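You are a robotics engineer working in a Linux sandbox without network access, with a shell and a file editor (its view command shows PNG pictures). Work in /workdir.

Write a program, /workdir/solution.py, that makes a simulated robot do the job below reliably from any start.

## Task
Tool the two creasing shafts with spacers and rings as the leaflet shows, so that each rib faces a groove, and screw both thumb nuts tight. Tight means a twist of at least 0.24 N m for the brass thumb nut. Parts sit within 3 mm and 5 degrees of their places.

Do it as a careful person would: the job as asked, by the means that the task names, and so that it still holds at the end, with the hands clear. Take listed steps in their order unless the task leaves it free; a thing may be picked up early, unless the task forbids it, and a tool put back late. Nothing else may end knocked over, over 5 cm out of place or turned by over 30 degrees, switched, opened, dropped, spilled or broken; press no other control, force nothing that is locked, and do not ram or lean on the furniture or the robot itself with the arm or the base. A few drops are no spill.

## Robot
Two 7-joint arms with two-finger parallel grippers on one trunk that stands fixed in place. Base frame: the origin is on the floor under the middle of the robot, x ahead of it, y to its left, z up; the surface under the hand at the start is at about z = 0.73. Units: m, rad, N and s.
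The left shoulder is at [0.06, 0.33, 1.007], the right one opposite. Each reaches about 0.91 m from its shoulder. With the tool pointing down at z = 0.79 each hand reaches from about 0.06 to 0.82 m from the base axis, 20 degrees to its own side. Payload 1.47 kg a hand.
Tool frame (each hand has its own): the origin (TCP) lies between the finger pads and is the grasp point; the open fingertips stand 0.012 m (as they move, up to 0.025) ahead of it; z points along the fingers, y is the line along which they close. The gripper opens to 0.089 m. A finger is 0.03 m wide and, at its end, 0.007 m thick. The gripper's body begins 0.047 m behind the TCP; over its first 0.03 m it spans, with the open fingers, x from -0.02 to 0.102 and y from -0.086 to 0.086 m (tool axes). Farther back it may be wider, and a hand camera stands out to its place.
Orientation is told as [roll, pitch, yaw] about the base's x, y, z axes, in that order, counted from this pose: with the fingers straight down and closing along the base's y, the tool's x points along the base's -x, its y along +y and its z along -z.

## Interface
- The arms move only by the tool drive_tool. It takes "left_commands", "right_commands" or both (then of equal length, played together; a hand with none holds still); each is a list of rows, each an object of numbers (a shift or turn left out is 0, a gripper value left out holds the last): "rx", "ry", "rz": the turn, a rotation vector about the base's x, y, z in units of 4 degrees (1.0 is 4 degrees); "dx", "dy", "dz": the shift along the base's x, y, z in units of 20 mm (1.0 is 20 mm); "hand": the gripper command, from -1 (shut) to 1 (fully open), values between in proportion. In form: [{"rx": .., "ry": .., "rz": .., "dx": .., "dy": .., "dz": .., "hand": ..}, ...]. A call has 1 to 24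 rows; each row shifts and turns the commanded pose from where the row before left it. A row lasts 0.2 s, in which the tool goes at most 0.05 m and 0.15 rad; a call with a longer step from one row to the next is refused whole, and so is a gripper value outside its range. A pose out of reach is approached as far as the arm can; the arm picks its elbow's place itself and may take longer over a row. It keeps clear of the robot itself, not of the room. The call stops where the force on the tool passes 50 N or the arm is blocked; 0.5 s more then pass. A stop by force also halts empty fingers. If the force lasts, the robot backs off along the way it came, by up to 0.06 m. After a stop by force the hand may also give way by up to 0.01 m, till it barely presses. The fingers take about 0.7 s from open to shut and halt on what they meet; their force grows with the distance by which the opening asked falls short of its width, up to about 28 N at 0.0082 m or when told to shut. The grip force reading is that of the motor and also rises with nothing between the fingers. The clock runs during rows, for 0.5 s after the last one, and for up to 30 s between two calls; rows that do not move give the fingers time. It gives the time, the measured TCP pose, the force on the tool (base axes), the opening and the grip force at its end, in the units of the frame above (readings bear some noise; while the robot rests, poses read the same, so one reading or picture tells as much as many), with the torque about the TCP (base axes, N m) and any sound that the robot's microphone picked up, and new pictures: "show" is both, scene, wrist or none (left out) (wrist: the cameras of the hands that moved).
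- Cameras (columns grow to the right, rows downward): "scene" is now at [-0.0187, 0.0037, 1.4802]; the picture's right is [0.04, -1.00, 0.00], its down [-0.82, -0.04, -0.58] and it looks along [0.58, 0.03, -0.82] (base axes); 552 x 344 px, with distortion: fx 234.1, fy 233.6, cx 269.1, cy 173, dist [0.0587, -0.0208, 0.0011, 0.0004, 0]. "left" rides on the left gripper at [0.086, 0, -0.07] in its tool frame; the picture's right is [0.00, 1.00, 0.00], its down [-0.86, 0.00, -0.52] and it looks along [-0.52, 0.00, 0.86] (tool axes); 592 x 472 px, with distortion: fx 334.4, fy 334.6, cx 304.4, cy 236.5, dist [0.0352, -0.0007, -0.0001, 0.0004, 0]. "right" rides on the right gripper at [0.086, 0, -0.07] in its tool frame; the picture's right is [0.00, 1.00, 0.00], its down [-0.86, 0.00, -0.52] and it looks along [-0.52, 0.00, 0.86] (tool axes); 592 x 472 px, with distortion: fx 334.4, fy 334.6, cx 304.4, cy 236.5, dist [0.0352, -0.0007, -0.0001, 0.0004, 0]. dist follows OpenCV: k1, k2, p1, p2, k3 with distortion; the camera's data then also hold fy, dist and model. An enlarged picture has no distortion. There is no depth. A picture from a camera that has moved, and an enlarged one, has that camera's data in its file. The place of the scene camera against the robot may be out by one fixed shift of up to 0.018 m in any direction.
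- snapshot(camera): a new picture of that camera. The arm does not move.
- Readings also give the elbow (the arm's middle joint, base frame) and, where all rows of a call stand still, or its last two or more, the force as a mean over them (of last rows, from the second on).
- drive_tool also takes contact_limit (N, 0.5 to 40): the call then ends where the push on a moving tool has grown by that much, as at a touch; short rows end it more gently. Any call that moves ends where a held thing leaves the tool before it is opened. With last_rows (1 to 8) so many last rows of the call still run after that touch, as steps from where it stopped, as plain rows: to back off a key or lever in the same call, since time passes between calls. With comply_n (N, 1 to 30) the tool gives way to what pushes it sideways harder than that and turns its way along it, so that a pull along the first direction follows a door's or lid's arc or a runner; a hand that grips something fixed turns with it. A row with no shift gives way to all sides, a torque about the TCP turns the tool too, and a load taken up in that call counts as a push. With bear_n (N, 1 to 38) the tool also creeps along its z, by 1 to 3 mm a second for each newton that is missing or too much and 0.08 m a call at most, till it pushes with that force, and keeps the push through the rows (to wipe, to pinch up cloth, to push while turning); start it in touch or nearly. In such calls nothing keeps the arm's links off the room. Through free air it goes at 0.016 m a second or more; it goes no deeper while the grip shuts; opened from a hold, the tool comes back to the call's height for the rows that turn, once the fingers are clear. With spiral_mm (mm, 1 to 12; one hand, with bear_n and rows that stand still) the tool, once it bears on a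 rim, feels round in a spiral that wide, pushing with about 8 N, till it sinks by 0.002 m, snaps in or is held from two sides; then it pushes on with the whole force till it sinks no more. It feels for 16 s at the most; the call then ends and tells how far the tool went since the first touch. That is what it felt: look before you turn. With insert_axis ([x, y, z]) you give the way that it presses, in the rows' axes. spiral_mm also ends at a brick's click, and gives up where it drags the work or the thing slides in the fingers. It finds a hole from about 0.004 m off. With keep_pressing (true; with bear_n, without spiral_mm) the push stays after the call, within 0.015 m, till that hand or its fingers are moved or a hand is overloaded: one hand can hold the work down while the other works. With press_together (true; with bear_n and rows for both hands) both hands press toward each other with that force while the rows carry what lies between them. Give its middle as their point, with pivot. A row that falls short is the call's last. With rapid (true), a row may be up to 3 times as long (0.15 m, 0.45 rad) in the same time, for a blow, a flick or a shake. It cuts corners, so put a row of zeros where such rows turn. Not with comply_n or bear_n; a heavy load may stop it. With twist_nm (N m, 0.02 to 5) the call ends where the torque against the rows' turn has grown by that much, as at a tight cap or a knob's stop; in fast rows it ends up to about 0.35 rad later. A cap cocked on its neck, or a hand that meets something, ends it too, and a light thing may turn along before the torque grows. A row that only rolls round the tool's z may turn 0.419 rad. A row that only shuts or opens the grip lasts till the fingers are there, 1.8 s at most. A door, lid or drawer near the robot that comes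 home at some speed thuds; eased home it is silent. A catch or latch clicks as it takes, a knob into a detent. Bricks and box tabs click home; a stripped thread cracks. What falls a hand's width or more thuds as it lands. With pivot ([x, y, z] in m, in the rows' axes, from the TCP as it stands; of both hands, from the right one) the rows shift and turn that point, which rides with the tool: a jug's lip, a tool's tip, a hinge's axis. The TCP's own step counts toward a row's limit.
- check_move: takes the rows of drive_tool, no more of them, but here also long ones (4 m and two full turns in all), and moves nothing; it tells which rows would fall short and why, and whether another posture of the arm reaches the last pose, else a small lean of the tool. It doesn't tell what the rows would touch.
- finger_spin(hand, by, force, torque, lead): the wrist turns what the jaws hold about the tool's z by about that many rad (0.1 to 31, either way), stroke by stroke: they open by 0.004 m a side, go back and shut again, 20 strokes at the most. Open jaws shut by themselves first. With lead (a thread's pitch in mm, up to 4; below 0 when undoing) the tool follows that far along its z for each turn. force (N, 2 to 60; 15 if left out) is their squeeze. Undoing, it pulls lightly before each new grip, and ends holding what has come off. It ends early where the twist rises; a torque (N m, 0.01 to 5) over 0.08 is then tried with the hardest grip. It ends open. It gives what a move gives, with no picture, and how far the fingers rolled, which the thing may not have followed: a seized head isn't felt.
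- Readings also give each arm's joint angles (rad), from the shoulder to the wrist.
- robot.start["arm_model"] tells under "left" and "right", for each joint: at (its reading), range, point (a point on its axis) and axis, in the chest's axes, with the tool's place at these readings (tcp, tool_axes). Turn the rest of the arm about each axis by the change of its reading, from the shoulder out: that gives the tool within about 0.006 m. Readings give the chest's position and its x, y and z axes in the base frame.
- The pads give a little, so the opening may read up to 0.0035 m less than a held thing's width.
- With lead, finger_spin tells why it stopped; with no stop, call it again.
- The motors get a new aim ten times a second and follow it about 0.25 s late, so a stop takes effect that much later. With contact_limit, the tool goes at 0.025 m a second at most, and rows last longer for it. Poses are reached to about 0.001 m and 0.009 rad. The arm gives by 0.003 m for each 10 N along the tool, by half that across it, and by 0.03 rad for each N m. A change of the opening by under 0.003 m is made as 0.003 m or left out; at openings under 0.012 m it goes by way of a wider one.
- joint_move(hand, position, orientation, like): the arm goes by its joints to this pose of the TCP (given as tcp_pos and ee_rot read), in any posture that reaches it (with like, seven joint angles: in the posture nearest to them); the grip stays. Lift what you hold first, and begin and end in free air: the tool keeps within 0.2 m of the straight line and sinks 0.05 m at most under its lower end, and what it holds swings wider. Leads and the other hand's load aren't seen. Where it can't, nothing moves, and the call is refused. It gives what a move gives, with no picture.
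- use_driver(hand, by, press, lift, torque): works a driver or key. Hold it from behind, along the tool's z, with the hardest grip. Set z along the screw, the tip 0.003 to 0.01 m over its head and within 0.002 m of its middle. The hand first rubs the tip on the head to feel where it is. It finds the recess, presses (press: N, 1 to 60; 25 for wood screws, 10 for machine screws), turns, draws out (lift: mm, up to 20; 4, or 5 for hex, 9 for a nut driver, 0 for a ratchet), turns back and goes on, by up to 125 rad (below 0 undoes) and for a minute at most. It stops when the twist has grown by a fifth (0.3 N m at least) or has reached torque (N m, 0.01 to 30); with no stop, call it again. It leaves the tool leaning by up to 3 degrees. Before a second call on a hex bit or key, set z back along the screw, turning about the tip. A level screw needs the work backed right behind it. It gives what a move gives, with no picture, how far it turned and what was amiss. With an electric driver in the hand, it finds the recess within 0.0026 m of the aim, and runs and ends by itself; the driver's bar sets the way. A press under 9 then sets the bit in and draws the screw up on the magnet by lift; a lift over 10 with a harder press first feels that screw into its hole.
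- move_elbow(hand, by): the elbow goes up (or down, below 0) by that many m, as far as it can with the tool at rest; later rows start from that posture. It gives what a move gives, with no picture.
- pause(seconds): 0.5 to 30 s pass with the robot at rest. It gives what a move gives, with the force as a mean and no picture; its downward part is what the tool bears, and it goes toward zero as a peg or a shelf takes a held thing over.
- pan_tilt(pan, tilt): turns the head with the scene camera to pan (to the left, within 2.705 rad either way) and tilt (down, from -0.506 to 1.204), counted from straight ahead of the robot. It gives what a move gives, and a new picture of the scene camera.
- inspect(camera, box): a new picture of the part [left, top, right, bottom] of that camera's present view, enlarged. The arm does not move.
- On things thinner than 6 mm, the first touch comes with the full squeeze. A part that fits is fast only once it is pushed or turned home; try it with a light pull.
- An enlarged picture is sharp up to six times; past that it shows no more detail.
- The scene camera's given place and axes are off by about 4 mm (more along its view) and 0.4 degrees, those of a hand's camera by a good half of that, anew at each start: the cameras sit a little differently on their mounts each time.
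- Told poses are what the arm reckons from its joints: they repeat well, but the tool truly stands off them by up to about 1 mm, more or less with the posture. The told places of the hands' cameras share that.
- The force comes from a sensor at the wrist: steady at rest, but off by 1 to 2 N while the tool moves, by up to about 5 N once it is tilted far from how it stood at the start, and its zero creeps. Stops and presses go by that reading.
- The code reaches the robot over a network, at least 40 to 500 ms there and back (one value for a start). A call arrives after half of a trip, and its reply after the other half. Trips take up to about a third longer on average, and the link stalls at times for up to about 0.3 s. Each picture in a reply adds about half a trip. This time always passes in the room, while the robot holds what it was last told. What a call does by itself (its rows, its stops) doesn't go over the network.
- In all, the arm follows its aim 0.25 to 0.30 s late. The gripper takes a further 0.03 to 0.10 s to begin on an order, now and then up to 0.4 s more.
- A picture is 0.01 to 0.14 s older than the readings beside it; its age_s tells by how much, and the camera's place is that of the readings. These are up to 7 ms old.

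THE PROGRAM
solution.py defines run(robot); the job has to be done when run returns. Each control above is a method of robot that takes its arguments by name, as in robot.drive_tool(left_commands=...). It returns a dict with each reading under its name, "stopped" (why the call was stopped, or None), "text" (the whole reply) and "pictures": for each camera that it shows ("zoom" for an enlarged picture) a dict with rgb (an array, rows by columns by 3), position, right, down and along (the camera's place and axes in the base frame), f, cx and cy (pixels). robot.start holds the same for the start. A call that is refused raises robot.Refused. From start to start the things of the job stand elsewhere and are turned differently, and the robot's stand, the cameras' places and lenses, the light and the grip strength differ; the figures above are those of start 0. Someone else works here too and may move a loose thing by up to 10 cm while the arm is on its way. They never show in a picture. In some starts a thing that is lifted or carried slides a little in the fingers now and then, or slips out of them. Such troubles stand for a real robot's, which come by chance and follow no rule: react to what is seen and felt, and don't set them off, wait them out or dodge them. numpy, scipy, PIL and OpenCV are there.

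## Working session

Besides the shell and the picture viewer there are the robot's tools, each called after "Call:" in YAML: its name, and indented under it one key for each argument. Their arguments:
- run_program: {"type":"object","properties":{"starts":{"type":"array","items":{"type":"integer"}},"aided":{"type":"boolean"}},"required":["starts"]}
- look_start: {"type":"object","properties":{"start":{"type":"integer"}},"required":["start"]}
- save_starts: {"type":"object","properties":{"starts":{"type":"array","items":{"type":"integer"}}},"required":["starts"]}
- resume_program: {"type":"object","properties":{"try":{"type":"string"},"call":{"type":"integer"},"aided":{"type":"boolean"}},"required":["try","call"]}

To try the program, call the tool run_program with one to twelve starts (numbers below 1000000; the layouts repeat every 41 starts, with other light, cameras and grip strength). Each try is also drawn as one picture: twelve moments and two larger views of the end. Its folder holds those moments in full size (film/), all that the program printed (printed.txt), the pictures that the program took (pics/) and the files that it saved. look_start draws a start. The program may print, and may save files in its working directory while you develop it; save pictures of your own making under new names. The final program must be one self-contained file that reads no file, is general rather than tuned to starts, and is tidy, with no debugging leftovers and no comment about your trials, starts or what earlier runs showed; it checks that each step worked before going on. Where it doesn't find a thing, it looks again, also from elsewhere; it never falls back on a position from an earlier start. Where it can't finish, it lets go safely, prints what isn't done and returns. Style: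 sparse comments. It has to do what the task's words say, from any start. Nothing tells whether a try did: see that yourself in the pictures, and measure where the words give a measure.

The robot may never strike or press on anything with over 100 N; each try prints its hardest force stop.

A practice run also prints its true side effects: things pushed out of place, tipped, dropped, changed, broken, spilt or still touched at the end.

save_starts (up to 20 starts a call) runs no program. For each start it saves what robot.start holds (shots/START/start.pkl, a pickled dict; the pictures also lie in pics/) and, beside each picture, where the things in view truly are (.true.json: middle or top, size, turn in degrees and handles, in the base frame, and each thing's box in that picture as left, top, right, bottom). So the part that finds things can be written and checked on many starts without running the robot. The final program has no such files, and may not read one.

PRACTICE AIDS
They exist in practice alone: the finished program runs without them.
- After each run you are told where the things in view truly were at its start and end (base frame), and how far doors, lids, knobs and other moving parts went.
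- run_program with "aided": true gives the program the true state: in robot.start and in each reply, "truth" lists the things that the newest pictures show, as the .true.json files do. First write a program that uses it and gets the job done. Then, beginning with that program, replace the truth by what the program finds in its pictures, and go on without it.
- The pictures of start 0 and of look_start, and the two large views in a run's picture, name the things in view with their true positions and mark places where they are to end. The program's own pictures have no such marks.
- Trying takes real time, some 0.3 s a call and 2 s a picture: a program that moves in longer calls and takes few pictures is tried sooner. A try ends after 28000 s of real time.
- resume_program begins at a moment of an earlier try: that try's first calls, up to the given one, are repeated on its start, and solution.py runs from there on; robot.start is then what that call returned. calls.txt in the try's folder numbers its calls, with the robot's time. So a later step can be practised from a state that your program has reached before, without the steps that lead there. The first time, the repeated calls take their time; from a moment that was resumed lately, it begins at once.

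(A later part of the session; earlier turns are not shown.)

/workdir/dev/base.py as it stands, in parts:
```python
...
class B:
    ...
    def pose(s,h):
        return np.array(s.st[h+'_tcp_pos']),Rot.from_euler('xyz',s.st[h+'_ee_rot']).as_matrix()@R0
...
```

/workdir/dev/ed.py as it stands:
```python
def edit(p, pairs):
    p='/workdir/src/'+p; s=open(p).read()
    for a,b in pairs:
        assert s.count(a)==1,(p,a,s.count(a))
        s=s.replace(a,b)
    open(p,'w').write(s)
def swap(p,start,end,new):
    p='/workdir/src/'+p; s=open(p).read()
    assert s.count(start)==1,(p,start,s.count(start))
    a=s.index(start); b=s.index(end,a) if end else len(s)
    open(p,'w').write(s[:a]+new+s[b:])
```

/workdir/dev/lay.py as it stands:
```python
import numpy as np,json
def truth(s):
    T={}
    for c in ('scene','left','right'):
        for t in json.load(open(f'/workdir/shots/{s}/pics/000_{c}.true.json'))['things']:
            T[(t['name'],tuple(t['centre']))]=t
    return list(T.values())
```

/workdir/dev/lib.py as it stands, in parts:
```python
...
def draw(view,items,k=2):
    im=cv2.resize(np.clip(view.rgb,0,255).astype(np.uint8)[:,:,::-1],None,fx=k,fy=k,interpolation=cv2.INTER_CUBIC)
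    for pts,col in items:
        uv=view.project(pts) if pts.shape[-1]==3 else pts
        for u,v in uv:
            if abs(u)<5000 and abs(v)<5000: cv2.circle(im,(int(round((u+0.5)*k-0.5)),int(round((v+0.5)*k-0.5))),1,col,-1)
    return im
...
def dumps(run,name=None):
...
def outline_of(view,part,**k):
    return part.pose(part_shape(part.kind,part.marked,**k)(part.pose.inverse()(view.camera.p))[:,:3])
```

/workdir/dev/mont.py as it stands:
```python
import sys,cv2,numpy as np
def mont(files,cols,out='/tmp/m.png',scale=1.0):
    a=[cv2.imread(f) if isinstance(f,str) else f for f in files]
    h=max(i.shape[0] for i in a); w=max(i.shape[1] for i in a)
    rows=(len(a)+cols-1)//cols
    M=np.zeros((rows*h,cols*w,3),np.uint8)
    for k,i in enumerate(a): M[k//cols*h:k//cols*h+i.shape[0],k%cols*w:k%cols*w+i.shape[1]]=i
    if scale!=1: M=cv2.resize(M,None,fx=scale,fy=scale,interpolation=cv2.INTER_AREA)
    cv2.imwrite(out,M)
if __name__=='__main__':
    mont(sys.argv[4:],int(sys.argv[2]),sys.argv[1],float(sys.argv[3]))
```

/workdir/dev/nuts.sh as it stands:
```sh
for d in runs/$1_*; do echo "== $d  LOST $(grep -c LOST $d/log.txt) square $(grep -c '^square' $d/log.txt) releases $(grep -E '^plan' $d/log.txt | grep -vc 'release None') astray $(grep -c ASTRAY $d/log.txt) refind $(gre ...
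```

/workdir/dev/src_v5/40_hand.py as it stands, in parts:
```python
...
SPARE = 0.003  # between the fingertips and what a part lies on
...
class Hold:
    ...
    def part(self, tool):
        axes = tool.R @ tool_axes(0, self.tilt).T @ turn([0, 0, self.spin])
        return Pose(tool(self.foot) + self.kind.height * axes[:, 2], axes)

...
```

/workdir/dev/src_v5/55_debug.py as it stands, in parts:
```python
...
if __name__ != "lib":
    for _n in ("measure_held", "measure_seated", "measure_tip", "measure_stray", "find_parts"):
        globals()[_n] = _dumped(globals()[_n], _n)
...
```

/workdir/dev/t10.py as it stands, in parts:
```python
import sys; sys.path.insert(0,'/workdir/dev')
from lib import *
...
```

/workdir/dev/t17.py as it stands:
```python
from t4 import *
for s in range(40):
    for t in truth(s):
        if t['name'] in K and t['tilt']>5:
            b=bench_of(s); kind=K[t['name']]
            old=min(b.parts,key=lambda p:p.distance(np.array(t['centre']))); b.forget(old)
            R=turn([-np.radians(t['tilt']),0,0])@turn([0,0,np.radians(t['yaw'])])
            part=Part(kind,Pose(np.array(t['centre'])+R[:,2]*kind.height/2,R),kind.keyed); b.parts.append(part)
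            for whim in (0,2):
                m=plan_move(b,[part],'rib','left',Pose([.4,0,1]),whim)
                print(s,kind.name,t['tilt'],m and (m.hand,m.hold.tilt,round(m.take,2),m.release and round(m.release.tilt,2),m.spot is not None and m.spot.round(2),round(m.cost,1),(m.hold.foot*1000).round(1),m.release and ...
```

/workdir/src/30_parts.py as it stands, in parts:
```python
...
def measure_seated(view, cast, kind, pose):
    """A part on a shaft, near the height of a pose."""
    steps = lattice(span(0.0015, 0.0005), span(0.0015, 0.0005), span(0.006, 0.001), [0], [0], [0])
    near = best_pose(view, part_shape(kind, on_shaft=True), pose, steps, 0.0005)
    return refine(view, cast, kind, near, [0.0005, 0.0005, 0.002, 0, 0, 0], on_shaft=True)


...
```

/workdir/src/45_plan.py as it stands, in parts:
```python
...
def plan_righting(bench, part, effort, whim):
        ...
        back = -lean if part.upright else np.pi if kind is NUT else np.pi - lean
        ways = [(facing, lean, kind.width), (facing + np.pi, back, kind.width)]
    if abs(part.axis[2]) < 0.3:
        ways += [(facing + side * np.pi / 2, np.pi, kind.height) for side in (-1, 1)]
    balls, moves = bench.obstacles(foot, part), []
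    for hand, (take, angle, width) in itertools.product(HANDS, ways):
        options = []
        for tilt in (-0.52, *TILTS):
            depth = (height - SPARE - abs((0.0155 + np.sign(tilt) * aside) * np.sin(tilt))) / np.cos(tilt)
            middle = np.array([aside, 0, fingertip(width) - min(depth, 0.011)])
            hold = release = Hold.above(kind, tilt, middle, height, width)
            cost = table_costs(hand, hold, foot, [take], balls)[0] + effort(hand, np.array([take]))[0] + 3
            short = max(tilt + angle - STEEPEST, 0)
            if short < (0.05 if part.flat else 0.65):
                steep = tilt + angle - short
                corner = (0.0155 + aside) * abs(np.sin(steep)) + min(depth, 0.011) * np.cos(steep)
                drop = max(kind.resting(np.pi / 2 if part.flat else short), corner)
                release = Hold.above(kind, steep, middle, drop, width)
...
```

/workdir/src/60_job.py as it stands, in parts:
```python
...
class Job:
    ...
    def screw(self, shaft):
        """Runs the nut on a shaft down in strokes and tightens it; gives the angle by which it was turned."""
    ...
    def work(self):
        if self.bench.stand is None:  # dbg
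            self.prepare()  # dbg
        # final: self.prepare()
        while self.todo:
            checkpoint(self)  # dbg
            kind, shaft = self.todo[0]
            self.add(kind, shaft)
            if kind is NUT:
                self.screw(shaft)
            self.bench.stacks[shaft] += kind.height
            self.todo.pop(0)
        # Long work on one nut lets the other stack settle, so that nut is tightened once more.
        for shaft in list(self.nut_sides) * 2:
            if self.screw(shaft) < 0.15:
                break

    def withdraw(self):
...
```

```bash
cd /workdir/dev; cat > /tmp/e.py <<'E'
import sys; sys.path.insert(0,'/workdir/dev')
from ed import *
edit('45_plan.py',[
("""            depth = (height - SPARE - abs((0.0155 + np.sign(tilt) * aside) * np.sin(tilt))) / np.cos(tilt)
""","""            slant = min(tilt, tilt + angle, key=abs) if part.upright else tilt
            depth = (height - SPARE - abs((0.0155 + np.sign(tilt) * aside) * np.sin(slant))) / np.cos(tilt)
"""),
])
edit('55_debug.py',[("""("measure_held", "measure_seated", "measure_tip", "measure_stray", "find_parts")""","""("measure_held", "measure_seated", "measure_tip", "measure_stray", "find_parts", "measure_lying")""")])
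E
python3 /tmp/e.py; python3 t17.py | awk 'NR%2' | cut -c1-200 | grep -E "^(10|19)"; python3 t7.py 0 4; cd ..; python3 dev/build.py
```

```text
10 red spacer 18 ('left', 0.27, 4.71, -0.04, array([0.45, 0.06, 0.74]), np.float64(4.4), array([-1.3,  0. , 27.8]), array([ 0.3,  0. , 29. ]))
19 red spacer 14 ('left', 0.12, 4.71, -0.12, array([0.44, 0.12, 0.74]), np.float64(5.0), array([-0.5,  0. , 29.2]), array([ 0.7,  0. , 31.2]))
19 blue spacer 22 ('left', 0.0, 1.57, 0.38, array([0.44, 0.12, 0.74]), np.float64(4.0), array([ 0. ,  0. , 27.3]), array([-4.3,  0. , 28.9]))
19 thumb nut 24 ('left', 0.0, 1.57, 0.42, array([0.44, 0.12, 0.74]), np.float64(4.8), array([ 0. ,  0. , 27.3]), array([-3.7,  0. , 29.5]))
0 thu14:R5 gro11:R4 red0:R4 blu8:R4 thu14:R4 blu8:R4 rib10:R4 red13:F14R4
1 gro3:R4 blu8:R6 thu14:R4 blu8:R4 thu14:R4 thu14:R4 rib10:R4 thu14:R4R5
2 gre4:F14R5 gro11:R4 rib10:R4 gro11:R5 rib2:R4 red1:R8 thu14:R4 gre5:R4
3 gro3:R4 thu14:R4 blu8:R4 thu14:R4 thu14:R4R5 blu8:R4 thu14:R5 gro3:R4
1979 lines
```

```bash
cd /workdir/dev; cat > /tmp/e.py <<'E'
import sys; sys.path.insert(0,'/workdir/dev')
from ed import *
edit('60_job.py',[
("""        # Long work on one nut lets the other stack settle, so that nut is tightened once more.
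        for shaft in list(self.nut_sides) * 2:
            if self.screw(shaft) < 0.15:
                break
""","""        # A stack can settle under its nut, so the nuts are tried in turn until they hardly go on.
        for count, shaft in enumerate(list(self.nut_sides) * 3):
            if self.screw(shaft) < 0.15 and count:
                break
"""),
])
E
python3 /tmp/e.py; cd ..; python3 dev/build.py
```

```text
1979 lines
```

Call:
run_program:
  starts: [142,133,128,148,155,157,122,136]
  aided: true

```text
start 142: the program ran to its end; ended at 468 s after 261 calls; force stops 0; side effects: none; picture: runs/035_start142/film.png
truly, at the start (base frame, m): creasing shaft stand middle [0.594, 0.051, 0.813], turned -90.0 degrees; red spacer middle [0.563, 0.46, 0.74], turned -161.0 degrees; rib ring middle [0.433, 0.274, 0.743], turned 4.0 degrees; green spacer middle [0.7, 0.366, 0.751], turned -109.0 degrees; rib ring middle [0.706, 0.195, 0.743], turned -150.0 degrees; blue spacer middle [0.635, 0.454, 0.745], turned -80.0 degrees; rib ring middle [0.434, 0.394, 0.743], turned -71.0 degrees; red spacer middle [0.518, 0.312, 0.742], turned -152.0 degrees; red spacer middle [0.461, -0.057, 0.742], turned 173.0 degrees; groove ring middle [0.72, -0.219, 0.743], turned 155.0 degrees; green spacer middle [0.448, -0.209, 0.751], turned -179.0 degrees; groove ring middle [0.424, 0.009, 0.743], turned -137.0 degrees; blue spacer middle [0.692, -0.305, 0.746], turned -158.0 degrees; groove ring middle [0.604, -0.194, 0.743], turned 118.0 degrees; red spacer middle [0.694, 0.056, 0.742], turned -17.0 degrees; brass thumb nut middle [0.5, 0.456, 0.742], turned -73.0 degrees
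truly, at the end (base frame, m): creasing shaft stand middle [0.594, 0.051, 0.813], turned -90.0 degrees; red spacer middle [0.563, 0.46, 0.74], turned -161.0 degrees; rib ring middle [0.594, 0.113, 0.775], turned -87.0 degrees; green spacer middle [0.594, 0.113, 0.797], turned -110.0 degrees; rib ring middle [0.706, 0.195, 0.743], turned -150.0 degrees; blue spacer middle [0.635, 0.454, 0.745], turned -80.0 degrees; rib ring middle [0.434, 0.394, 0.743], turned -71.0 degrees; red spacer middle [0.594, -0.011, 0.762], turned -158.0 degrees; groove ring middle [0.72, -0.219, 0.743], turned 155.0 degrees; green spacer middle [0.595, -0.011, 0.797], turned 179.0 degrees; groove ring middle [0.595, -0.01, 0.775], turned -88.0 degrees; blue spacer middle [0.692, -0.305, 0.746], turned -158.0 degrees; groove ring middle [0.595, -0.01, 0.819], turned -89.0 degrees; red spacer middle [0.694, 0.056, 0.742], turned -17.0 degrees; brass thumb nut middle [0.5, 0.456, 0.742], turned -73.0 degrees; brass thumb nut middle [0.434, -0.313, 0.744], turned 138.0 degrees
Stopped: the groove ring is not seen in its place. Not done: groove ring on the groove shaft, rib ring on the rib shaft, blue spacer on the rib shaft, blue spacer on the groove shaft, groove ring on the groove shaft, rib ring on the rib shaft, red spacer on the rib shaft, red spacer on the groove shaft, thumb nut on the groove shaft, thumb nut on the rib shaft, the last check of the nuts.

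start 133: the program ran to its end; ended at 1169 s after 708 calls; force stops 0; side effects: none; picture: runs/035_start133/film.png
truly, at the start (base frame, m): creasing shaft stand middle [0.435, -0.088, 0.813], turned 170.0 degrees; red spacer middle [0.301, 0.357, 0.741], turned 169.0 degrees; rib ring middle [0.398, 0.114, 0.743], turned 85.0 degrees; green spacer middle [0.498, 0.139, 0.751], turned -151.0 degrees; rib ring middle [0.57, 0.144, 0.743], turned -17.0 degrees; blue spacer middle [0.556, 0.315, 0.746], turned -127.0 degrees; rib ring middle [0.326, 0.154, 0.743], turned -80.0 degrees; red spacer middle [0.395, 0.237, 0.742], turned -4.0 degrees; red spacer middle [0.506, -0.282, 0.742], turned -175.0 degrees; groove ring middle [0.37, -0.312, 0.743], turned 169.0 degrees; green spacer middle [0.444, -0.315, 0.751], turned -139.0 degrees; groove ring middle [0.573, -0.306, 0.743], turned -121.0 degrees; blue spacer middle [0.334, -0.422, 0.746], turned 74.0 degrees; groove ring middle [0.287, -0.329, 0.743], turned -29.0 degrees; red spacer middle [0.503, -0.351, 0.742], turned 178.0 degrees; brass thumb nut middle [0.412, 0.327, 0.744], turned -109.0 degrees
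truly, at the end (base frame, m): creasing shaft stand middle [0.435, -0.088, 0.813], turned 170.0 degrees; red spacer middle [0.374, -0.077, 0.866], turned 119.0 degrees; rib ring middle [0.496, -0.099, 0.775], turned 170.0 degrees; green spacer middle [0.374, -0.077, 0.797], turned -143.0 degrees; rib ring middle [0.496, -0.099, 0.853], turned 170.0 degrees; blue spacer middle [0.374, -0.077, 0.836], turned -127.0 degrees; rib ring middle [0.496, -0.099, 0.819], turned 170.0 degrees; red spacer middle [0.374, -0.077, 0.762], turned 176.0 degrees; groove ring middle [0.374, -0.077, 0.775], turned 172.0 degrees; green spacer middle [0.496, -0.099, 0.797], turned -150.0 degrees; groove ring middle [0.374, -0.077, 0.819], turned 171.0 degrees; blue spacer middle [0.496, -0.099, 0.836], turned 72.0 degrees; groove ring middle [0.374, -0.077, 0.853], turned 168.0 degrees; red spacer middle [0.496, -0.099, 0.866], turned 176.0 degrees; brass thumb nut middle [0.374, -0.077, 0.88], turned -104.0 degrees; brass thumb nut middle [0.496, -0.099, 0.879], turned 179.0 degrees
Both shafts are tooled and both nuts are tight.

start 128: the program ran to its end; ended at 1201 s after 689 calls; force stops 0; side effects: none; picture: runs/035_start128/film.png
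truly, at the start (base frame, m): creasing shaft stand middle [0.554, -0.044, 0.813], turned -173.0 degrees; red spacer middle [0.482, 0.176, 0.742], turned 129.0 degrees; rib ring middle [0.564, 0.155, 0.743], turned 145.0 degrees; green spacer middle [0.417, 0.153, 0.751], turned -89.0 degrees; rib ring middle [0.702, 0.209, 0.743], turned -126.0 degrees; blue spacer middle [0.408, 0.092, 0.746], turned 109.0 degrees; rib ring middle [0.701, 0.073, 0.743], turned -122.0 degrees; red spacer middle [0.646, 0.297, 0.742], turned -35.0 degrees; red spacer middle [0.702, -0.228, 0.742], turned -113.0 degrees; groove ring middle [0.673, -0.401, 0.743], turned -110.0 degrees; green spacer middle [0.74, -0.351, 0.751], turned 10.0 degrees; groove ring middle [0.471, -0.168, 0.743], turned 66.0 degrees; blue spacer middle [0.577, -0.484, 0.746], turned 114.0 degrees; groove ring middle [0.65, -0.323, 0.743], turned -72.0 degrees; red spacer middle [0.681, -0.161, 0.742], turned 172.0 degrees; brass thumb nut middle [0.427, 0.309, 0.742], turned 51.0 degrees
truly, at the end (base frame, m): creasing shaft stand middle [0.554, -0.044, 0.813], turned -173.0 degrees; rib ring middle [0.616, -0.036, 0.775], turned -174.0 degrees; green spacer middle [0.616, -0.037, 0.797], turned -82.0 degrees; rib ring middle [0.615, -0.036, 0.819], turned -173.0 degrees; blue spacer middle [0.616, -0.036, 0.836], turned 55.0 degrees; rib ring middle [0.616, -0.036, 0.853], turned -174.0 degrees; red spacer middle [0.493, -0.052, 0.866], turned -37.0 degrees; red spacer middle [0.616, -0.036, 0.865], turned -113.0 degrees; groove ring middle [0.493, -0.052, 0.853], turned -174.0 degrees; green spacer middle [0.492, -0.051, 0.797], turned 56.0 degrees; groove ring middle [0.493, -0.052, 0.775],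 turned -174.0 degrees; blue spacer middle [0.492, -0.052, 0.836], turned 111.0 degrees; groove ring middle [0.493, -0.052, 0.819], turned -174.0 degrees; red spacer middle [0.493, -0.051, 0.762], turned 169.0 degrees; brass thumb nut middle [0.616, -0.036, 0.879], turned 161.0 degrees; brass thumb nut middle [0.493, -0.052, 0.88], turned -125.0 degrees
Both shafts are tooled and both nuts are tight.

start 148: the program ran to its end; ended at 1378 s after 748 calls; force stops 0; side effects: none; picture: runs/035_start148/film.png
truly, at the start (base frame, m): creasing shaft stand middle [0.592, -0.05, 0.813], turned -90.0 degrees; red spacer middle [0.709, 0.267, 0.742], turned 11.0 degrees; rib ring middle [0.559, 0.267, 0.743], turned -62.0 degrees; green spacer middle [0.428, 0.334, 0.751], turned -161.0 degrees; rib ring middle [0.563, 0.185, 0.743], turned 3.0 degrees; blue spacer middle [0.435, 0.198, 0.746], turned -18.0 degrees; rib ring middle [0.642, 0.354, 0.742], turned -62.0 degrees; red spacer middle [0.649, 0.256, 0.742], turned 5.0 degrees; red spacer middle [0.486, -0.039, 0.742], turned 73.0 degrees; groove ring middle [0.667, -0.371, 0.743], turned 102.0 degrees; green spacer middle [0.741, -0.368, 0.751], turned -143.0 degrees; groove ring middle [0.417, -0.167, 0.743], turned -63.0 degrees; blue spacer middle [0.408, -0.302, 0.746], turned -81.0 degrees; groove ring middle [0.478, -0.098, 0.743], turned 91.0 degrees; red spacer middle [0.562, -0.383, 0.742], turned 14.0 degrees; brass thumb nut middle [0.71, 0.205, 0.744], turned -47.0 degrees
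truly, at the end (base frame, m): creasing shaft stand middle [0.593, -0.05, 0.813], turned -90.0 degrees; red spacer middle [0.593, -0.112, 0.866], turned 86.0 degrees; rib ring middle [0.593, 0.012, 0.819], turned -89.0 degrees; green spacer middle [0.593, 0.012, 0.797], turned -161.0 degrees; rib ring middle [0.593, 0.012, 0.775], turned -90.0 degrees; blue spacer middle [0.593, 0.012, 0.836], turned -20.0 degrees; rib ring middle [0.593, 0.012, 0.853], turned -90.0 degrees; red spacer middle [0.593, 0.012, 0.866], turned 10.0 degrees; groove ring middle [0.593, -0.112, 0.819], turned -89.0 degrees; green spacer middle [0.593, -0.112, 0.797], turned -151.0 degrees; groove ring middle [0.593, -0.112, 0.853], turned -91.0 degrees; blue spacer middle [0.593, -0.112, 0.836], turned -83.0 degrees; groove ring middle [0.592, -0.112, 0.775], turned -91.0 degrees; red spacer middle [0.592, -0.112, 0.762], turned 18.0 degrees; brass thumb nut middle [0.593, 0.012, 0.879], turned -75.0 degrees; brass thumb nut middle [0.593, -0.112, 0.879], turned -90.0 degrees
Both shafts are tooled and both nuts are tight.

start 155: the program ran to its end; ended at 1246 s after 691 calls; force stops 0; side effects: none; picture: runs/035_start155/film.png
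truly, at the start (base frame, m): creasing shaft stand middle [0.542, -0.05, 0.813], turned -90.0 degrees; red spacer middle [0.622, 0.314, 0.742], turned -38.0 degrees; rib ring middle [0.407, 0.101, 0.743], turned 78.0 degrees; green spacer middle [0.401, 0.325, 0.751], turned -10.0 degrees; rib ring middle [0.658, 0.117, 0.743], turned -149.0 degrees; blue spacer middle [0.557, 0.359, 0.744], turned 23.0 degrees; rib ring middle [0.523, 0.265, 0.743], turned 92.0 degrees; red spacer middle [0.384, 0.213, 0.742], turned 78.0 degrees; red spacer middle [0.438, -0.36, 0.742], turned -153.0 degrees; groove ring middle [0.534, -0.358, 0.743], turned 91.0 degrees; green spacer middle [0.369, -0.183, 0.751], turned -137.0 degrees; groove ring middle [0.657, -0.14, 0.743], turned 105.0 degrees; blue spacer middle [0.613, -0.395, 0.746], turned 105.0 degrees; groove ring middle [0.64, -0.035, 0.743], turned -133.0 degrees; red spacer middle [0.437, -0.009, 0.742], turned -12.0 degrees; brass thumb nut middle [0.475, 0.204, 0.744], turned 165.0 degrees
truly, at the end (base frame, m): creasing shaft stand middle [0.542, -0.05, 0.813], turned -90.0 degrees; red spacer middle [0.542, 0.012, 0.866], turned -46.0 degrees; rib ring middle [0.542, 0.012, 0.775], turned -89.0 degrees; green spacer middle [0.542, -0.112, 0.797], turned -18.0 degrees; rib ring middle [0.542, 0.012, 0.853], turned -88.0 degrees; blue spacer middle [0.542, -0.113, 0.836], turned 156.0 degrees; rib ring middle [0.542, 0.011, 0.819], turned -89.0 degrees; red spacer middle [0.542, -0.112, 0.866], turned -161.0 degrees; groove ring middle [0.542, -0.112, 0.775], turned -89.0 degrees; green spacer middle [0.542, 0.012, 0.797], turned -131.0 degrees; groove ring middle [0.542, -0.112, 0.853], turned -92.0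 degrees; blue spacer middle [0.542, 0.012, 0.836], turned 112.0 degrees; groove ring middle [0.542, -0.113, 0.819], turned -91.0 degrees; brass thumb nut middle [0.542, -0.112, 0.879], turned 157.0 degrees; brass thumb nut middle [0.542, 0.012, 0.88], turned 46.0 degrees; folded red t-shirt middle [0.531, -0.575, 0.761], turned -89.0 degrees
Both shafts are tooled and both nuts are tight.

start 157: the program ran to its end; ended at 1297 s after 684 calls; force stops 0; side effects: none; picture: runs/035_start157/film.png
truly, at the start (base frame, m): creasing shaft stand middle [0.494, 0.156, 0.813], turned -97.0 degrees; red spacer middle [0.586, 0.366, 0.742], turned -109.0 degrees; rib ring middle [0.388, 0.289, 0.743], turned -41.0 degrees; green spacer middle [0.466, 0.391, 0.751], turned 33.0 degrees; rib ring middle [0.702, 0.372, 0.743], turned -97.0 degrees; blue spacer middle [0.407, 0.509, 0.744], turned -14.0 degrees; rib ring middle [0.563, 0.485, 0.743], turned 23.0 degrees; red spacer middle [0.391, 0.443, 0.742], turned 149.0 degrees; red spacer middle [0.621, 0.001, 0.742], turned -107.0 degrees; groove ring middle [0.673, -0.205, 0.743], turned -88.0 degrees; green spacer middle [0.509, -0.24, 0.751], turned 94.0 degrees; groove ring middle [0.393, -0.192, 0.743], turned 71.0 degrees; blue spacer middle [0.621, -0.269, 0.746], turned 102.0 degrees; groove ring middle [0.531, -0.111, 0.743], turned 70.0 degrees; red spacer middle [0.372, 0.063, 0.742], turned 169.0 degrees; brass thumb nut middle [0.372, 0.372, 0.744], turned -179.0 degrees
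truly, at the end (base frame, m): creasing shaft stand middle [0.494, 0.156, 0.813], turned -97.0 degrees; red spacer middle [0.485, 0.094, 0.762], turned -105.0 degrees; rib ring middle [0.501, 0.218, 0.775], turned -98.0 degrees; green spacer middle [0.502, 0.218, 0.797], turned 23.0 degrees; rib ring middle [0.501, 0.218, 0.819], turned -97.0 degrees; blue spacer middle [0.486, 0.095, 0.836], turned 116.0 degrees; rib ring middle [0.502, 0.218, 0.853], turned -97.0 degrees; red spacer middle [0.486, 0.095, 0.866], turned 146.0 degrees; red spacer middle [0.501, 0.217, 0.866], turned -114.0 degrees; groove ring middle [0.485, 0.095, 0.819], turned -98.0 degrees; green spacer middle [0.485, 0.094, 0.797], turned 98.0 degrees; groove ring middle [0.486, 0.095, 0.853], turned -99.0 degrees; blue spacer middle [0.502, 0.218, 0.836], turned 100.0 degrees; groove ring middle [0.486, 0.095, 0.775], turned -97.0 degrees; brass thumb nut middle [0.486, 0.095, 0.88], turned -168.0 degrees; brass thumb nut middle [0.501, 0.218, 0.879], turned 26.0 degrees
Both shafts are tooled and both nuts are tight.

start 122: the program ran to its end; ended at 1151 s after 686 calls; force stops 0; side effects: none; picture: runs/035_start122/film.png
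truly, at the start (base frame, m): creasing shaft stand middle [0.402, -0.034, 0.813], turned 130.0 degrees; red spacer middle [0.427, 0.182, 0.742], turned 128.0 degrees; rib ring middle [0.562, 0.113, 0.743], turned -64.0 degrees; green spacer middle [0.511, 0.265, 0.751], turned 21.0 degrees; rib ring middle [0.49, 0.188, 0.743], turned 176.0 degrees; blue spacer middle [0.427, 0.123, 0.746], turned -175.0 degrees; rib ring middle [0.442, 0.358, 0.743], turned 56.0 degrees; red spacer middle [0.579, 0.234, 0.742], turned 175.0 degrees; red spacer middle [0.484, -0.24, 0.742], turned 114.0 degrees; groove ring middle [0.592, -0.322, 0.743], turned 170.0 degrees; green spacer middle [0.266, -0.2, 0.751], turned 114.0 degrees; groove ring middle [0.347, -0.248, 0.743], turned -35.0 degrees; blue spacer middle [0.462, -0.394, 0.746], turned -105.0 degrees; groove ring middle [0.467, -0.304, 0.743], turned 91.0 degrees; red spacer middle [0.551, 0.026, 0.742], turned 141.0 degrees; brass thumb nut middle [0.321, 0.292, 0.744], turned -54.0 degrees
truly, at the end (base frame, m): creasing shaft stand middle [0.402, -0.034, 0.813], turned 130.0 degrees; red spacer middle [0.441, -0.081, 0.866], turned 120.0 degrees; rib ring middle [0.441, -0.081, 0.819], turned 130.0 degrees; green spacer middle [0.361, 0.013, 0.797], turned 23.0 degrees; rib ring middle [0.441, -0.081, 0.775], turned 131.0 degrees; blue spacer middle [0.441, -0.082, 0.836], turned -176.0 degrees; rib ring middle [0.441, -0.082, 0.853], turned 130.0 degrees; red spacer middle [0.362, 0.014, 0.866], turned 140.0 degrees; groove ring middle [0.362, 0.014, 0.853], turned 130.0 degrees; green spacer middle [0.441, -0.081, 0.797], turned 115.0 degrees; groove ring middle [0.362, 0.014, 0.775], turned 131.0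 degrees; blue spacer middle [0.362, 0.013, 0.836], turned -102.0 degrees; groove ring middle [0.362, 0.014, 0.819], turned 129.0 degrees; red spacer middle [0.362, 0.014, 0.762], turned 132.0 degrees; brass thumb nut middle [0.441, -0.081, 0.879], turned -57.0 degrees; brass thumb nut middle [0.362, 0.014, 0.879], turned 145.0 degrees
Both shafts are tooled and both nuts are tight.

start 136: the program ran to its end; ended at 1147 s after 676 calls; force stops 0; side effects: none; picture: runs/035_start136/film.png
truly, at the start (base frame, m): creasing shaft stand middle [0.502, -0.022, 0.813], turned 151.0 degrees; red spacer middle [0.511, 0.203, 0.742], turned -29.0 degrees; rib ring middle [0.425, 0.128, 0.743], turned -133.0 degrees; green spacer middle [0.48, 0.268, 0.751], turned -117.0 degrees; rib ring middle [0.548, 0.303, 0.743], turned 11.0 degrees; blue spacer middle [0.654, 0.24, 0.746], turned 4.0 degrees; rib ring middle [0.358, 0.36, 0.741], turned -106.0 degrees; red spacer middle [0.616, 0.126, 0.742], turned -21.0 degrees; red spacer middle [0.478, -0.301, 0.742], turned -15.0 degrees; groove ring middle [0.54, -0.249, 0.743], turned -169.0 degrees; green spacer middle [0.415, -0.271, 0.751], turned 163.0 degrees; groove ring middle [0.553, -0.356, 0.743], turned 120.0 degrees; blue spacer middle [0.437, -0.407, 0.746], turned 48.0 degrees; groove ring middle [0.623, -0.171, 0.743], turned -1.0 degrees; red spacer middle [0.351, -0.162, 0.742], turned 79.0 degrees; brass thumb nut middle [0.382, 0.278, 0.744], turned 104.0 degrees
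truly, at the end (base frame, m): creasing shaft stand middle [0.502, -0.022, 0.813], turned 151.0 degrees; red spacer middle [0.556, -0.052, 0.866], turned -23.0 degrees; rib ring middle [0.556, -0.052, 0.775], turned 152.0 degrees; green spacer middle [0.448, 0.009, 0.797], turned -113.0 degrees; rib ring middle [0.556, -0.052, 0.819], turned 152.0 degrees; blue spacer middle [0.556, -0.052, 0.836], turned 0.0 degrees; rib ring middle [0.556, -0.052, 0.853], turned 152.0 degrees; red spacer middle [0.448, 0.008, 0.866], turned -24.0 degrees; red spacer middle [0.448, 0.009, 0.762], turned -9.0 degrees; groove ring middle [0.448, 0.009, 0.775], turned 151.0 degrees; green spacer middle [0.556, -0.053, 0.797], turned 158.0 degrees; groove ring middle [0.448, 0.008, 0.819], turned 149.0 degrees; blue spacer middle [0.448, 0.009, 0.836], turned 46.0 degrees; groove ring middle [0.448, 0.008, 0.853], turned 149.0 degrees; brass thumb nut middle [0.448, 0.008, 0.88], turned 112.0 degrees; brass thumb nut middle [0.556, -0.052, 0.879], turned 27.0 degrees
Both shafts are tooled and both nuts are tight.
```

```bash
cd /workdir; tail -32 runs/035_start142/log.txt | cut -c1-250; bash dev/nuts.sh 035 | cut -c1-220
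```

```text
checkpoint state_05_179.txt green spacer groove
plan green spacer groove left [ 0.448 -0.209  0.749] tilt 0.0 w 0.035 az 3.93 3.93 spot None release None cost 0.0
  seen [('gre', 0.4486, -0.2079, 0.7337, 0.92, 0.0, '')]
plan green spacer groove left [ 0.449 -0.208  0.749] tilt 0.0 w 0.035 az 3.93 3.93 spot None release None cost 0.0
  close [-0.5 -0.6  2.4] 0.97 0.0 -0.0
  held 0.035 [-0.   0.  40.3] [-0.3  0.  39.9]
  sight part 0.95 [-1.1  0.5  1. ] tilt -0.007 spin 0.0 False tip 0.8 [0.1 0.4 0. ] 0.035
  thread [ 0.3  0.3 -0.1] depth 81.1 [2.7 1.5 0.7] [0.05 0.   0.02] 0.035
  seated green spacer 1.0 1.0 [-0.1 -0.1 -0.6]  352.3
  YAW after [('gro', 0.775, 1.7), ('rib', 0.775, 2.7)] mine None facet None 0.0467 [ 0.2 -0.2  0.2] [0.02 0.03 0.  ]
checkpoint state_06_200.txt groove ring groove
plan groove ring groove right [ 0.605 -0.194  0.741] tilt 0.0 w 0.048 az 2.44 -1.15 spot None release None cost 0.8
calibrated right [ 0.   1.3 -2.2  1.2 -1.  -0.8] [0.6003 0.0515 0.7558] -89.58 0.39
calibrated right [ 2.2  1.2 -3.7 17.1 -4.5 -2.7] [0.5939 0.055  0.7558] -89.38 0.58
  seen [('gro', 0.6066, -0.1939, 0.7351, 0.88, 0.04, 118)]
plan groove ring groove right [ 0.607 -0.194  0.742] tilt 0.0 w 0.048 az 2.46 -1.14 spot None release None cost 0.0
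  close [ 2.3 -0.5  0.1] 0.97 0.02 -0.7
  held 0.0445 [-0.   0.  25.9] [ 0.3  0.8 25.5]
  YAW hover [('gro', 0.775, 1.4), ('gro', 0.938, 1.4), ('rib', 0.775, 2.4)] mine 1.0 facet 22.0 0.0445 [-0.1  0.7 -2.2] [-0.12 -0.01  0.  ]
  sight part 0.85 [-0.2  3.   0.2] tilt -0.017 spin -0.4 True tip 0.82 [-3.8 -2.8  0. ] 0.0445
  refind [0.5917 0.0522 0.7531] -90.2 0.6406779661016949
  YAW hover [('gro', 0.775, 2.2), ('gro', 0.937, 2.2), ('rib', 0.775, 3.2)] mine 1.3 facet 22.0 0.0445 [ 0.3  0.7 -1.5] [-0.11  0.04  0.  ]
  sight part 0.89 [0.5 0.4 0.3] tilt -0.0 spin -0.1 True tip 0.75 [-0.8 -0.   0. ] 0.0445
  thread [-0.7  0.5 -1. ] depth 67.0 [-1.9  0.4 -1.5] [-0.1   0.01 -0.03] 0.0445
  YAW before [('gro', 0.775, 2.2), ('gro', 0.831, 2.2), ('rib', 0.775, 3.2)] mine 1.6 facet 22.0 0.0445 [-1.9  0.4 -1.5] [-0.1   0.01 -0.03]
  YAW opened [('gro', 0.775, 2.2), ('gro', 0.819, 1.2), ('rib', 0.775, 3.2)] mine None facet None 0.06 [ 0.   0.4 -0.5] [-0.09  0.02 -0.01]
  seated groove ring 0.45 0.45 [1.3 1.3 6.9] 2.3 458.3
  YAW after [('gro', 0.775, 2.2), ('gro', 0.819, 1.2), ('rib', 0.775, 3.2)] mine None facet None 0.06 [-0.1  0.5 -0.7] [-0.09 -0.01  0.  ]
  seated groove ring 0.58 0.58 [1.7 1.  7.5] 0.6 460.3
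  YAW after [('gro', 0.775, 2.2), ('gro', 0.819, 1.2), ('rib', 0.775, 3.2)] mine None facet None 0.06 [ 0.   0.3 -0.3] [-0.07  0.01  0.  ]
  seated groove ring 0.36 0.31 [-0.6  0.6 -4.7]  463.1
  YAW after [('gro', 0.775, 2.2), ('gro', 0.819, 1.2), ('rib', 0.775, 3.2)] mine None facet None 0.06 [ 0.2  0.3 -0.4] [-0.07  0.03  0.  ]
== runs/035_start122  LOST 0 square 2 releases 0 astray 0 refind 0 empty 0 surveys 2
0.15 -0.0 0.039 0.029 0.029 0.02 0.009 0.029 -0.011 -0.011 -0.001 -0.011 0.009 0.019 0.059 0.079 0.079 0.109 0.22 0.359 | w=0.0348   turned 38.13 0.0 0.359 [-0.3 -0.2 -0.4] 874.9
0.23 0.36 | w=0.0348   turned 37.7 0.0 0.36 [ 0.7 -1.6  0. ] 1083.8
0.28 0.34 0.48 | w=0.0348   turned 0.03 0.0 0.48 [-0.3 -0.3  0.2] 1100.4
0.27 0.44 | w=0.0348   turned 0.01 0.0 0.44 [ 0.6 -0.9 -0.1] 1115.6
PROOF left [0.36 0.01 0.87] 0.0351 [0.04, 0.22, 0.42]
PROOF left [ 0.44 -0.08  0.87] 0.0351 [0.11, 0.4]
== runs/035_start128  LOST 0 square 1 releases 2 astray 0 refind 0 empty 0 surveys 1
0.181 0.35 | w=0.0348   turned 37.63 0.0 0.35 [1.1 0.4 0.2] 852.1
0.26 0.22 0.1 0.06 0.03 0.03 0.07 0.04 0.08 0.089 0.09 0.1 0.1 0.07 0.13 0.14 0.14 0.14 0.15 0.15 0.16 0.11 0.33 0.35 0.35 0.38 | w=0.0348   turned 38.84 0.0 0.38 [0.2 0.5 0.1] 1127.0
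0.049 0.269 0.479 | w=0.0348   turned 0.05 0.0 0.479 [ 0.7 -0.5 -0.4] 1146.0
0.369 | w=0.0348   turned 0.0 0.0 0.369 [0.7 0.6 0.1] 1163.6
PROOF left [ 0.49 -0.05  0.87] 0.0352 [0.05, 0.34]
PROOF left [ 0.62 -0.04  0.87] 0.0352 [0.07, 0.28, 0.42]
== runs/035_start133  LOST 0 square 1 releases 4 astray 0 refind 0 empty 0 surveys 2
0.189 0.47 | w=0.0348   turned 37.55 0.0 0.47 [-0.1  0.   0. ] 889.6
0.14 0.1 0.04 0.05 0.03 0.05 0.04 0.05 0.02 0.01 0.06 0.05 0.06 0.05 0.07 0.08 0.12 0.12 0.15 0.2 0.271 0.311 0.381 | w=0.0348   turned 38.37 0.0 0.381 [-0.1 -0.5  0.1] 1108.0
0.099 0.419 | w=0.0352   turned 0.04 0.0 0.419 [ 0.9  2.9 -0.2] 1125.2
0.369 | w=0.0348   turned 0.01 0.0 0.369 [0.8 0.5 0. ] 1138.8
PROOF right [ 0.37 -0.08  0.87] 0.0352 [0.2, 0.37]
PROOF right [ 0.5  -0.1   0.87] 0.0348 [0.02, 0.2, 0.39]
== runs/035_start136  LOST 0 square 0 releases 1 astray 0 refind 0 empty 0 surveys 1
0.2 0.45 | w=0.0347   turned 37.47 0.0 0.45 [-0.4 -0.7  0.1] 852.4
0.261 0.321 0.21 0.068 0.02 0.001 -0.029 -0.0 -0.011 0.009 0.01 0.04 0.04 0.021 -0.011 -0.01 0.09 0.01 0.129 0.229 0.121 0.34 0.4 | w=0.0347   turned 38.29 0.0 0.4 [ 0.4 -0.2  0.1] 1074.1
0.09 0.329 0.41 | w=0.0351   turned 0.06 0.0 0.41 [-0.1 -0.3 -0.5] 1094.3
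0.361 | w=0.0347   turned 0.0 0.0 0.361 [-0.6 -3.6  0.4] 1110.7
PROOF right [0.45 0.01 0.87] 0.0351 [0.05, 0.22, 0.28, 0.4]
PROOF right [ 0.56 -0.05  0.87] 0.0351 [0.09, 0.28, 0.44]
== runs/035_start142  LOST 0 square 2 releases 0 astray 0 refind 1 empty 0 surveys 1
== runs/035_start148  LOST 0 square 1 releases 3 astray 0 refind 0 empty 0 surveys 1
0.261 0.34 0.49 | w=0.0348   turned 37.87 0.0 0.49 [ 0.2 -0.3  0.2] 1070.4
0.211 0.33 0.18 0.049 0.049 0.01 0.04 0.05 0.02 0.05 0.039 0.06 0.03 0.049 0.029 0.069 0.079 0.119 0.12 0.19 0.25 0.449 | w=0.0348   turned 38.29 0.0 0.449 [-0.2 -0.3  0.3] 1299.2
0.11 0.369 | w=0.0348   turned 0.03 0.0 0.369 [-1.3  0.5  0.8] 1319.1
0.36 | w=0.0348   turned 0.01 0.0 0.36 [-3.7  0.2  1. ] 1334.9
PROOF left [ 0.59 -0.11  0.87] 0.0352 [0.03, 0.26, 0.45]
PROOF left [0.59 0.01 0.87] 0.0348 [-0.01, 0.21, 0.38]
== runs/035_start155  LOST 2 square 1 releases 2 astray 0 refind 0 empty 0 surveys 1
0.21 0.33 0.47 | w=0.0348   turned 37.81 0.0 0.47 [0.6 2.8 0.1] 976.7
0.19 0.36 | w=0.0348   turned 37.55 0.0 0.36 [0.6 0.1 0.2] 1179.2
0.08 0.38 | w=0.0352   turned 0.04 0.0 0.38 [ 0.  -0.5  0.4] 1194.8
0.38 | w=0.0348   turned 0.01 0.0 0.38 [1.7 3.3 0.3] 1211.7
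PROOF right [ 0.54 -0.11  0.87] 0.0352 [0.09, 0.21, 0.47]
PROOF right [0.54 0.01 0.87] 0.0352 [0.07, 0.3, 0.43]
== runs/035_start157  LOST 0 square 1 releases 2 astray 0 refind 0 empty 0 surveys 1
0.18 0.29 0.36 | w=0.0348   turned 37.51 0.0 0.36 [ 0.5 -1.3 -0.2] 986.4
0.19 0.34 0.19 0.061 0.021 0.021 0.02 -0.01 0.041 0.031 0.031 0.051 0.051 0.051 0.051 0.081 0.081 0.111 0.119 0.23 0.219 0.299 0.399 | w=0.0348   turned 38.25 0.0 0.399 [ 2.9 -0.8  0.1] 1219.4
0.08 0.35 | w=0.0348   turned 0.04 0.0 0.35 [ 3.1 -1.  -0.1] 1236.8
0.41 | w=0.0348   turned -0.0 0.0 0.41 [-0.3 -0.4  0.1] 1254.5
PROOF left [0.49 0.09 0.87] 0.0348 [0.04, 0.36]
PROOF left [0.5  0.22 0.87] 0.0352 [0.03, 0.4]
```

```bash
cd /workdir/dev; cat > t18.py <<'E'
from lib import *
import sys
D=list(dumps(sys.argv[1],'measure_seated'))[-int(sys.argv[2]):]
ims=[]
for n,a in D:
    v=a[0]; p=measure_seated(*a)
    print(v.file[-12:],a[2].name,((p.pose.p-a[3].p)*1000).round(1),round(p.support,2),round(p.merit,2),p.marked)
    im=draw(v,[(outline_of(v,p,on_shaft=True),(0,0,255))],1); ims.append(cv2.resize(im,(400,400)))
while len(ims)%4: ims.append(ims[0]*0)
cv2.imwrite('/tmp/a.png',np.vstack([np.hstack(ims[i:i+4]) for i in range(0,len(ims),4)]))
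E
python3 t18.py 035_start142 8
```

```text
ics/145_zoom groove ring [ 1.4  1.3 -2.2] 0.92 0.92 True
ics/169_zoom rib ring [ 0.8 -2.3 -3.2] 0.93 0.93 True
ics/188_zoom rib ring [ 0.6  1.  -3.5] 0.97 0.97 True
ics/212_zoom green spacer [-0.3  0.6 -0.4] 1.0 1.0 False
ics/234_zoom green spacer [-0.1 -0.1 -0.6] 1.0 1.0 False
ics/296_zoom groove ring [1.3 1.3 6.9] 0.45 0.45 True
ics/298_zoom groove ring [1.7 1.  7.5] 0.58 0.58 True
ics/301_zoom groove ring [-0.6  0.6 -4.7] 0.36 0.31 False
```

```bash
cd /workdir; grep -H "^calibrated" runs/0{24,26,29,31,34,35}_*/log.txt | awk '{print $NF, $0}' | sort -n | head -24 | cut -c1-170; grep -h "^calibrated" runs/0{24,26,29,31,34,35}_*/log.txt | wc -l; grep calibrated runs/035_start142/log.txt; ls runs/035_start142/pics | grep -v json | grep -v zoom | tr '\n' ' '
```

```text
0.39 runs/035_start142/log.txt:calibrated right [ 0.   1.3 -2.2  1.2 -1.  -0.8] [0.6003 0.0515 0.7558] -89.58 0.39
0.55 runs/029_start58/log.txt:calibrated right [-2.3  1.5 -4.2  8.3 13.1  6.7] [ 0.4246 -0.1122  0.755 ] -0.68 0.55
0.58 runs/029_start58/log.txt:calibrated right [-0.4  0.1 -3.   8.2  1.6  1.2] [ 0.4251 -0.1137  0.755 ] -0.55 0.58
0.58 runs/031_start88/log.txt:calibrated left [ 0.6 -0.4  0.3 -3.2  8.7  4.7] [ 0.4821 -0.0022  0.755 ] -176.36 0.58
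0.58 runs/035_start142/log.txt:calibrated right [ 2.2  1.2 -3.7 17.1 -4.5 -2.7] [0.5939 0.055  0.7558] -89.38 0.58
0.67 runs/034_start98/log.txt:calibrated left [-1.8 -2.6  1.4 -3.7 -4.8 -2. ] [ 0.542  -0.0513  0.7561] -90.02 0.67
0.7 runs/024_start26/log.txt:calibrated left [ 0.2 -4.1  3.6 -0.6  2.4  1.2] [0.5946 0.0188 0.755 ] 175.64 0.7
0.73 runs/034_start103/log.txt:calibrated left [ 0.4 -1.7 -3.  -1.5 -1.6 -1.5] [0.6603 0.0586 0.755 ] -88.6 0.73
0.77 runs/031_start85/log.txt:calibrated left [ 0.4 -0.9 -6.3 -2.3 -0.3 -0.3] [ 0.5792 -0.0977  0.757 ] -90.41 0.77
0.81 runs/024_start20/log.txt:calibrated left [-1.5 -1.8  4.9 -3.4 -0.4 -0.3] [0.6923 0.0503 0.755 ] -90.12 0.81
0.81 runs/034_start100/log.txt:calibrated right [-0.   0.7 -1.4 -7.6  1.3  1.3] [ 0.3977 -0.036   0.755 ] 157.42 0.81
0.82 runs/026_start36/log.txt:calibrated left [-1.  -3.3 -1.2 -3.3 -0.7 -0.2] [0.5639 0.0092 0.755 ] -52.82 0.82
0.82 runs/034_start97/log.txt:calibrated left [-0.9  0.1  4.1 -0.5  4.5  2.9] [ 0.5708 -0.0175  0.7561] 179.33 0.82
0.83 runs/026_start18/log.txt:calibrated right [ 0.9 -1.9 -0.2 -1.8 -1.9 -1.2] [ 0.3988 -0.0363  0.755 ] 157.25 0.83
0.83 runs/029_start69/log.txt:calibrated right [ 0.4 -2.2 -1.8 -3.4  4.8  2.9] [ 6.427e-01 -5.000e-04  7.550e-01] -89.93 0.83
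0.84 runs/026_start10/log.txt:calibrated left [ 1.1  0.5 -2.3 -6.5  2.6  0.6] [ 0.4349 -0.0878  0.756 ] 169.6 0.84
0.84 runs/029_start58/log.txt:calibrated left [ 2.9  2.  -0.4  3.5 -3.1 -3.1] [ 0.4233 -0.1124  0.7559] -0.45 0.84
0.84 runs/031_start102/log.txt:calibrated right [ 0.7 -0.3  4.5 -4.7 -1.9 -1.3] [0.6925 0.0507 0.756 ] -89.91 0.84
0.85 runs/024_start26/log.txt:calibrated right [-1.8  0.2 -2.  -2.6  4.3  3. ] [0.5938 0.0176 0.7564] 175.78 0.85
0.86 runs/024_start35/log.txt:calibrated right [-0.3  0.1 -1.6 -8.1  0.4  0.6] [ 0.5735 -0.061   0.755 ] 99.87 0.86
0.86 runs/029_start61/log.txt:calibrated right [ 0.2 -1.5 -0.3 -1.1  1.7  0.6] [0.6944 0.0484 0.7559] -90.49 0.86
0.86 runs/031_start83/log.txt:calibrated left [-1.7  0.  -0.8 -5.8  1.4  1.4] [ 0.6024 -0.1252  0.7561] -92.33 0.86
0.86 runs/035_start122/log.txt:calibrated right [-2.4  0.1  2.5 -3.5 -2.9 -1.3] [ 0.4014 -0.0331  0.755 ] 130.08 0.86
0.87 runs/026_start17/log.txt:calibrated left [-1.6 -0.6 -3.1 -6.1  1.9  1.1] [ 0.4233 -0.1134  0.7563] -0.62 0.87
102
calibrated left [-2.7 -1.   0.6 -4.9  2.7  2.4] [0.5942 0.0517 0.755 ] -89.71 0.88
calibrated right [ 0.   1.3 -2.2  1.2 -1.  -0.8] [0.6003 0.0515 0.7558] -89.58 0.39
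calibrated right [ 2.2  1.2 -3.7 17.1 -4.5 -2.7] [0.5939 0.055  0.7558] -89.38 0.58
000_left.png 000_right.png 000_scene.png 004_scene.png 009_left.png 011_left.png 014_left.png 018_left.png 022_scene.png 118_left.png 120_left.png 164_left.png 166_left.png 240_right.png 242_right.png 244_right.png 248_right.png 252_right.png 254_right.png 257_right.png 260_right.png 278_right.png 287_right.png 289_right.png 
```

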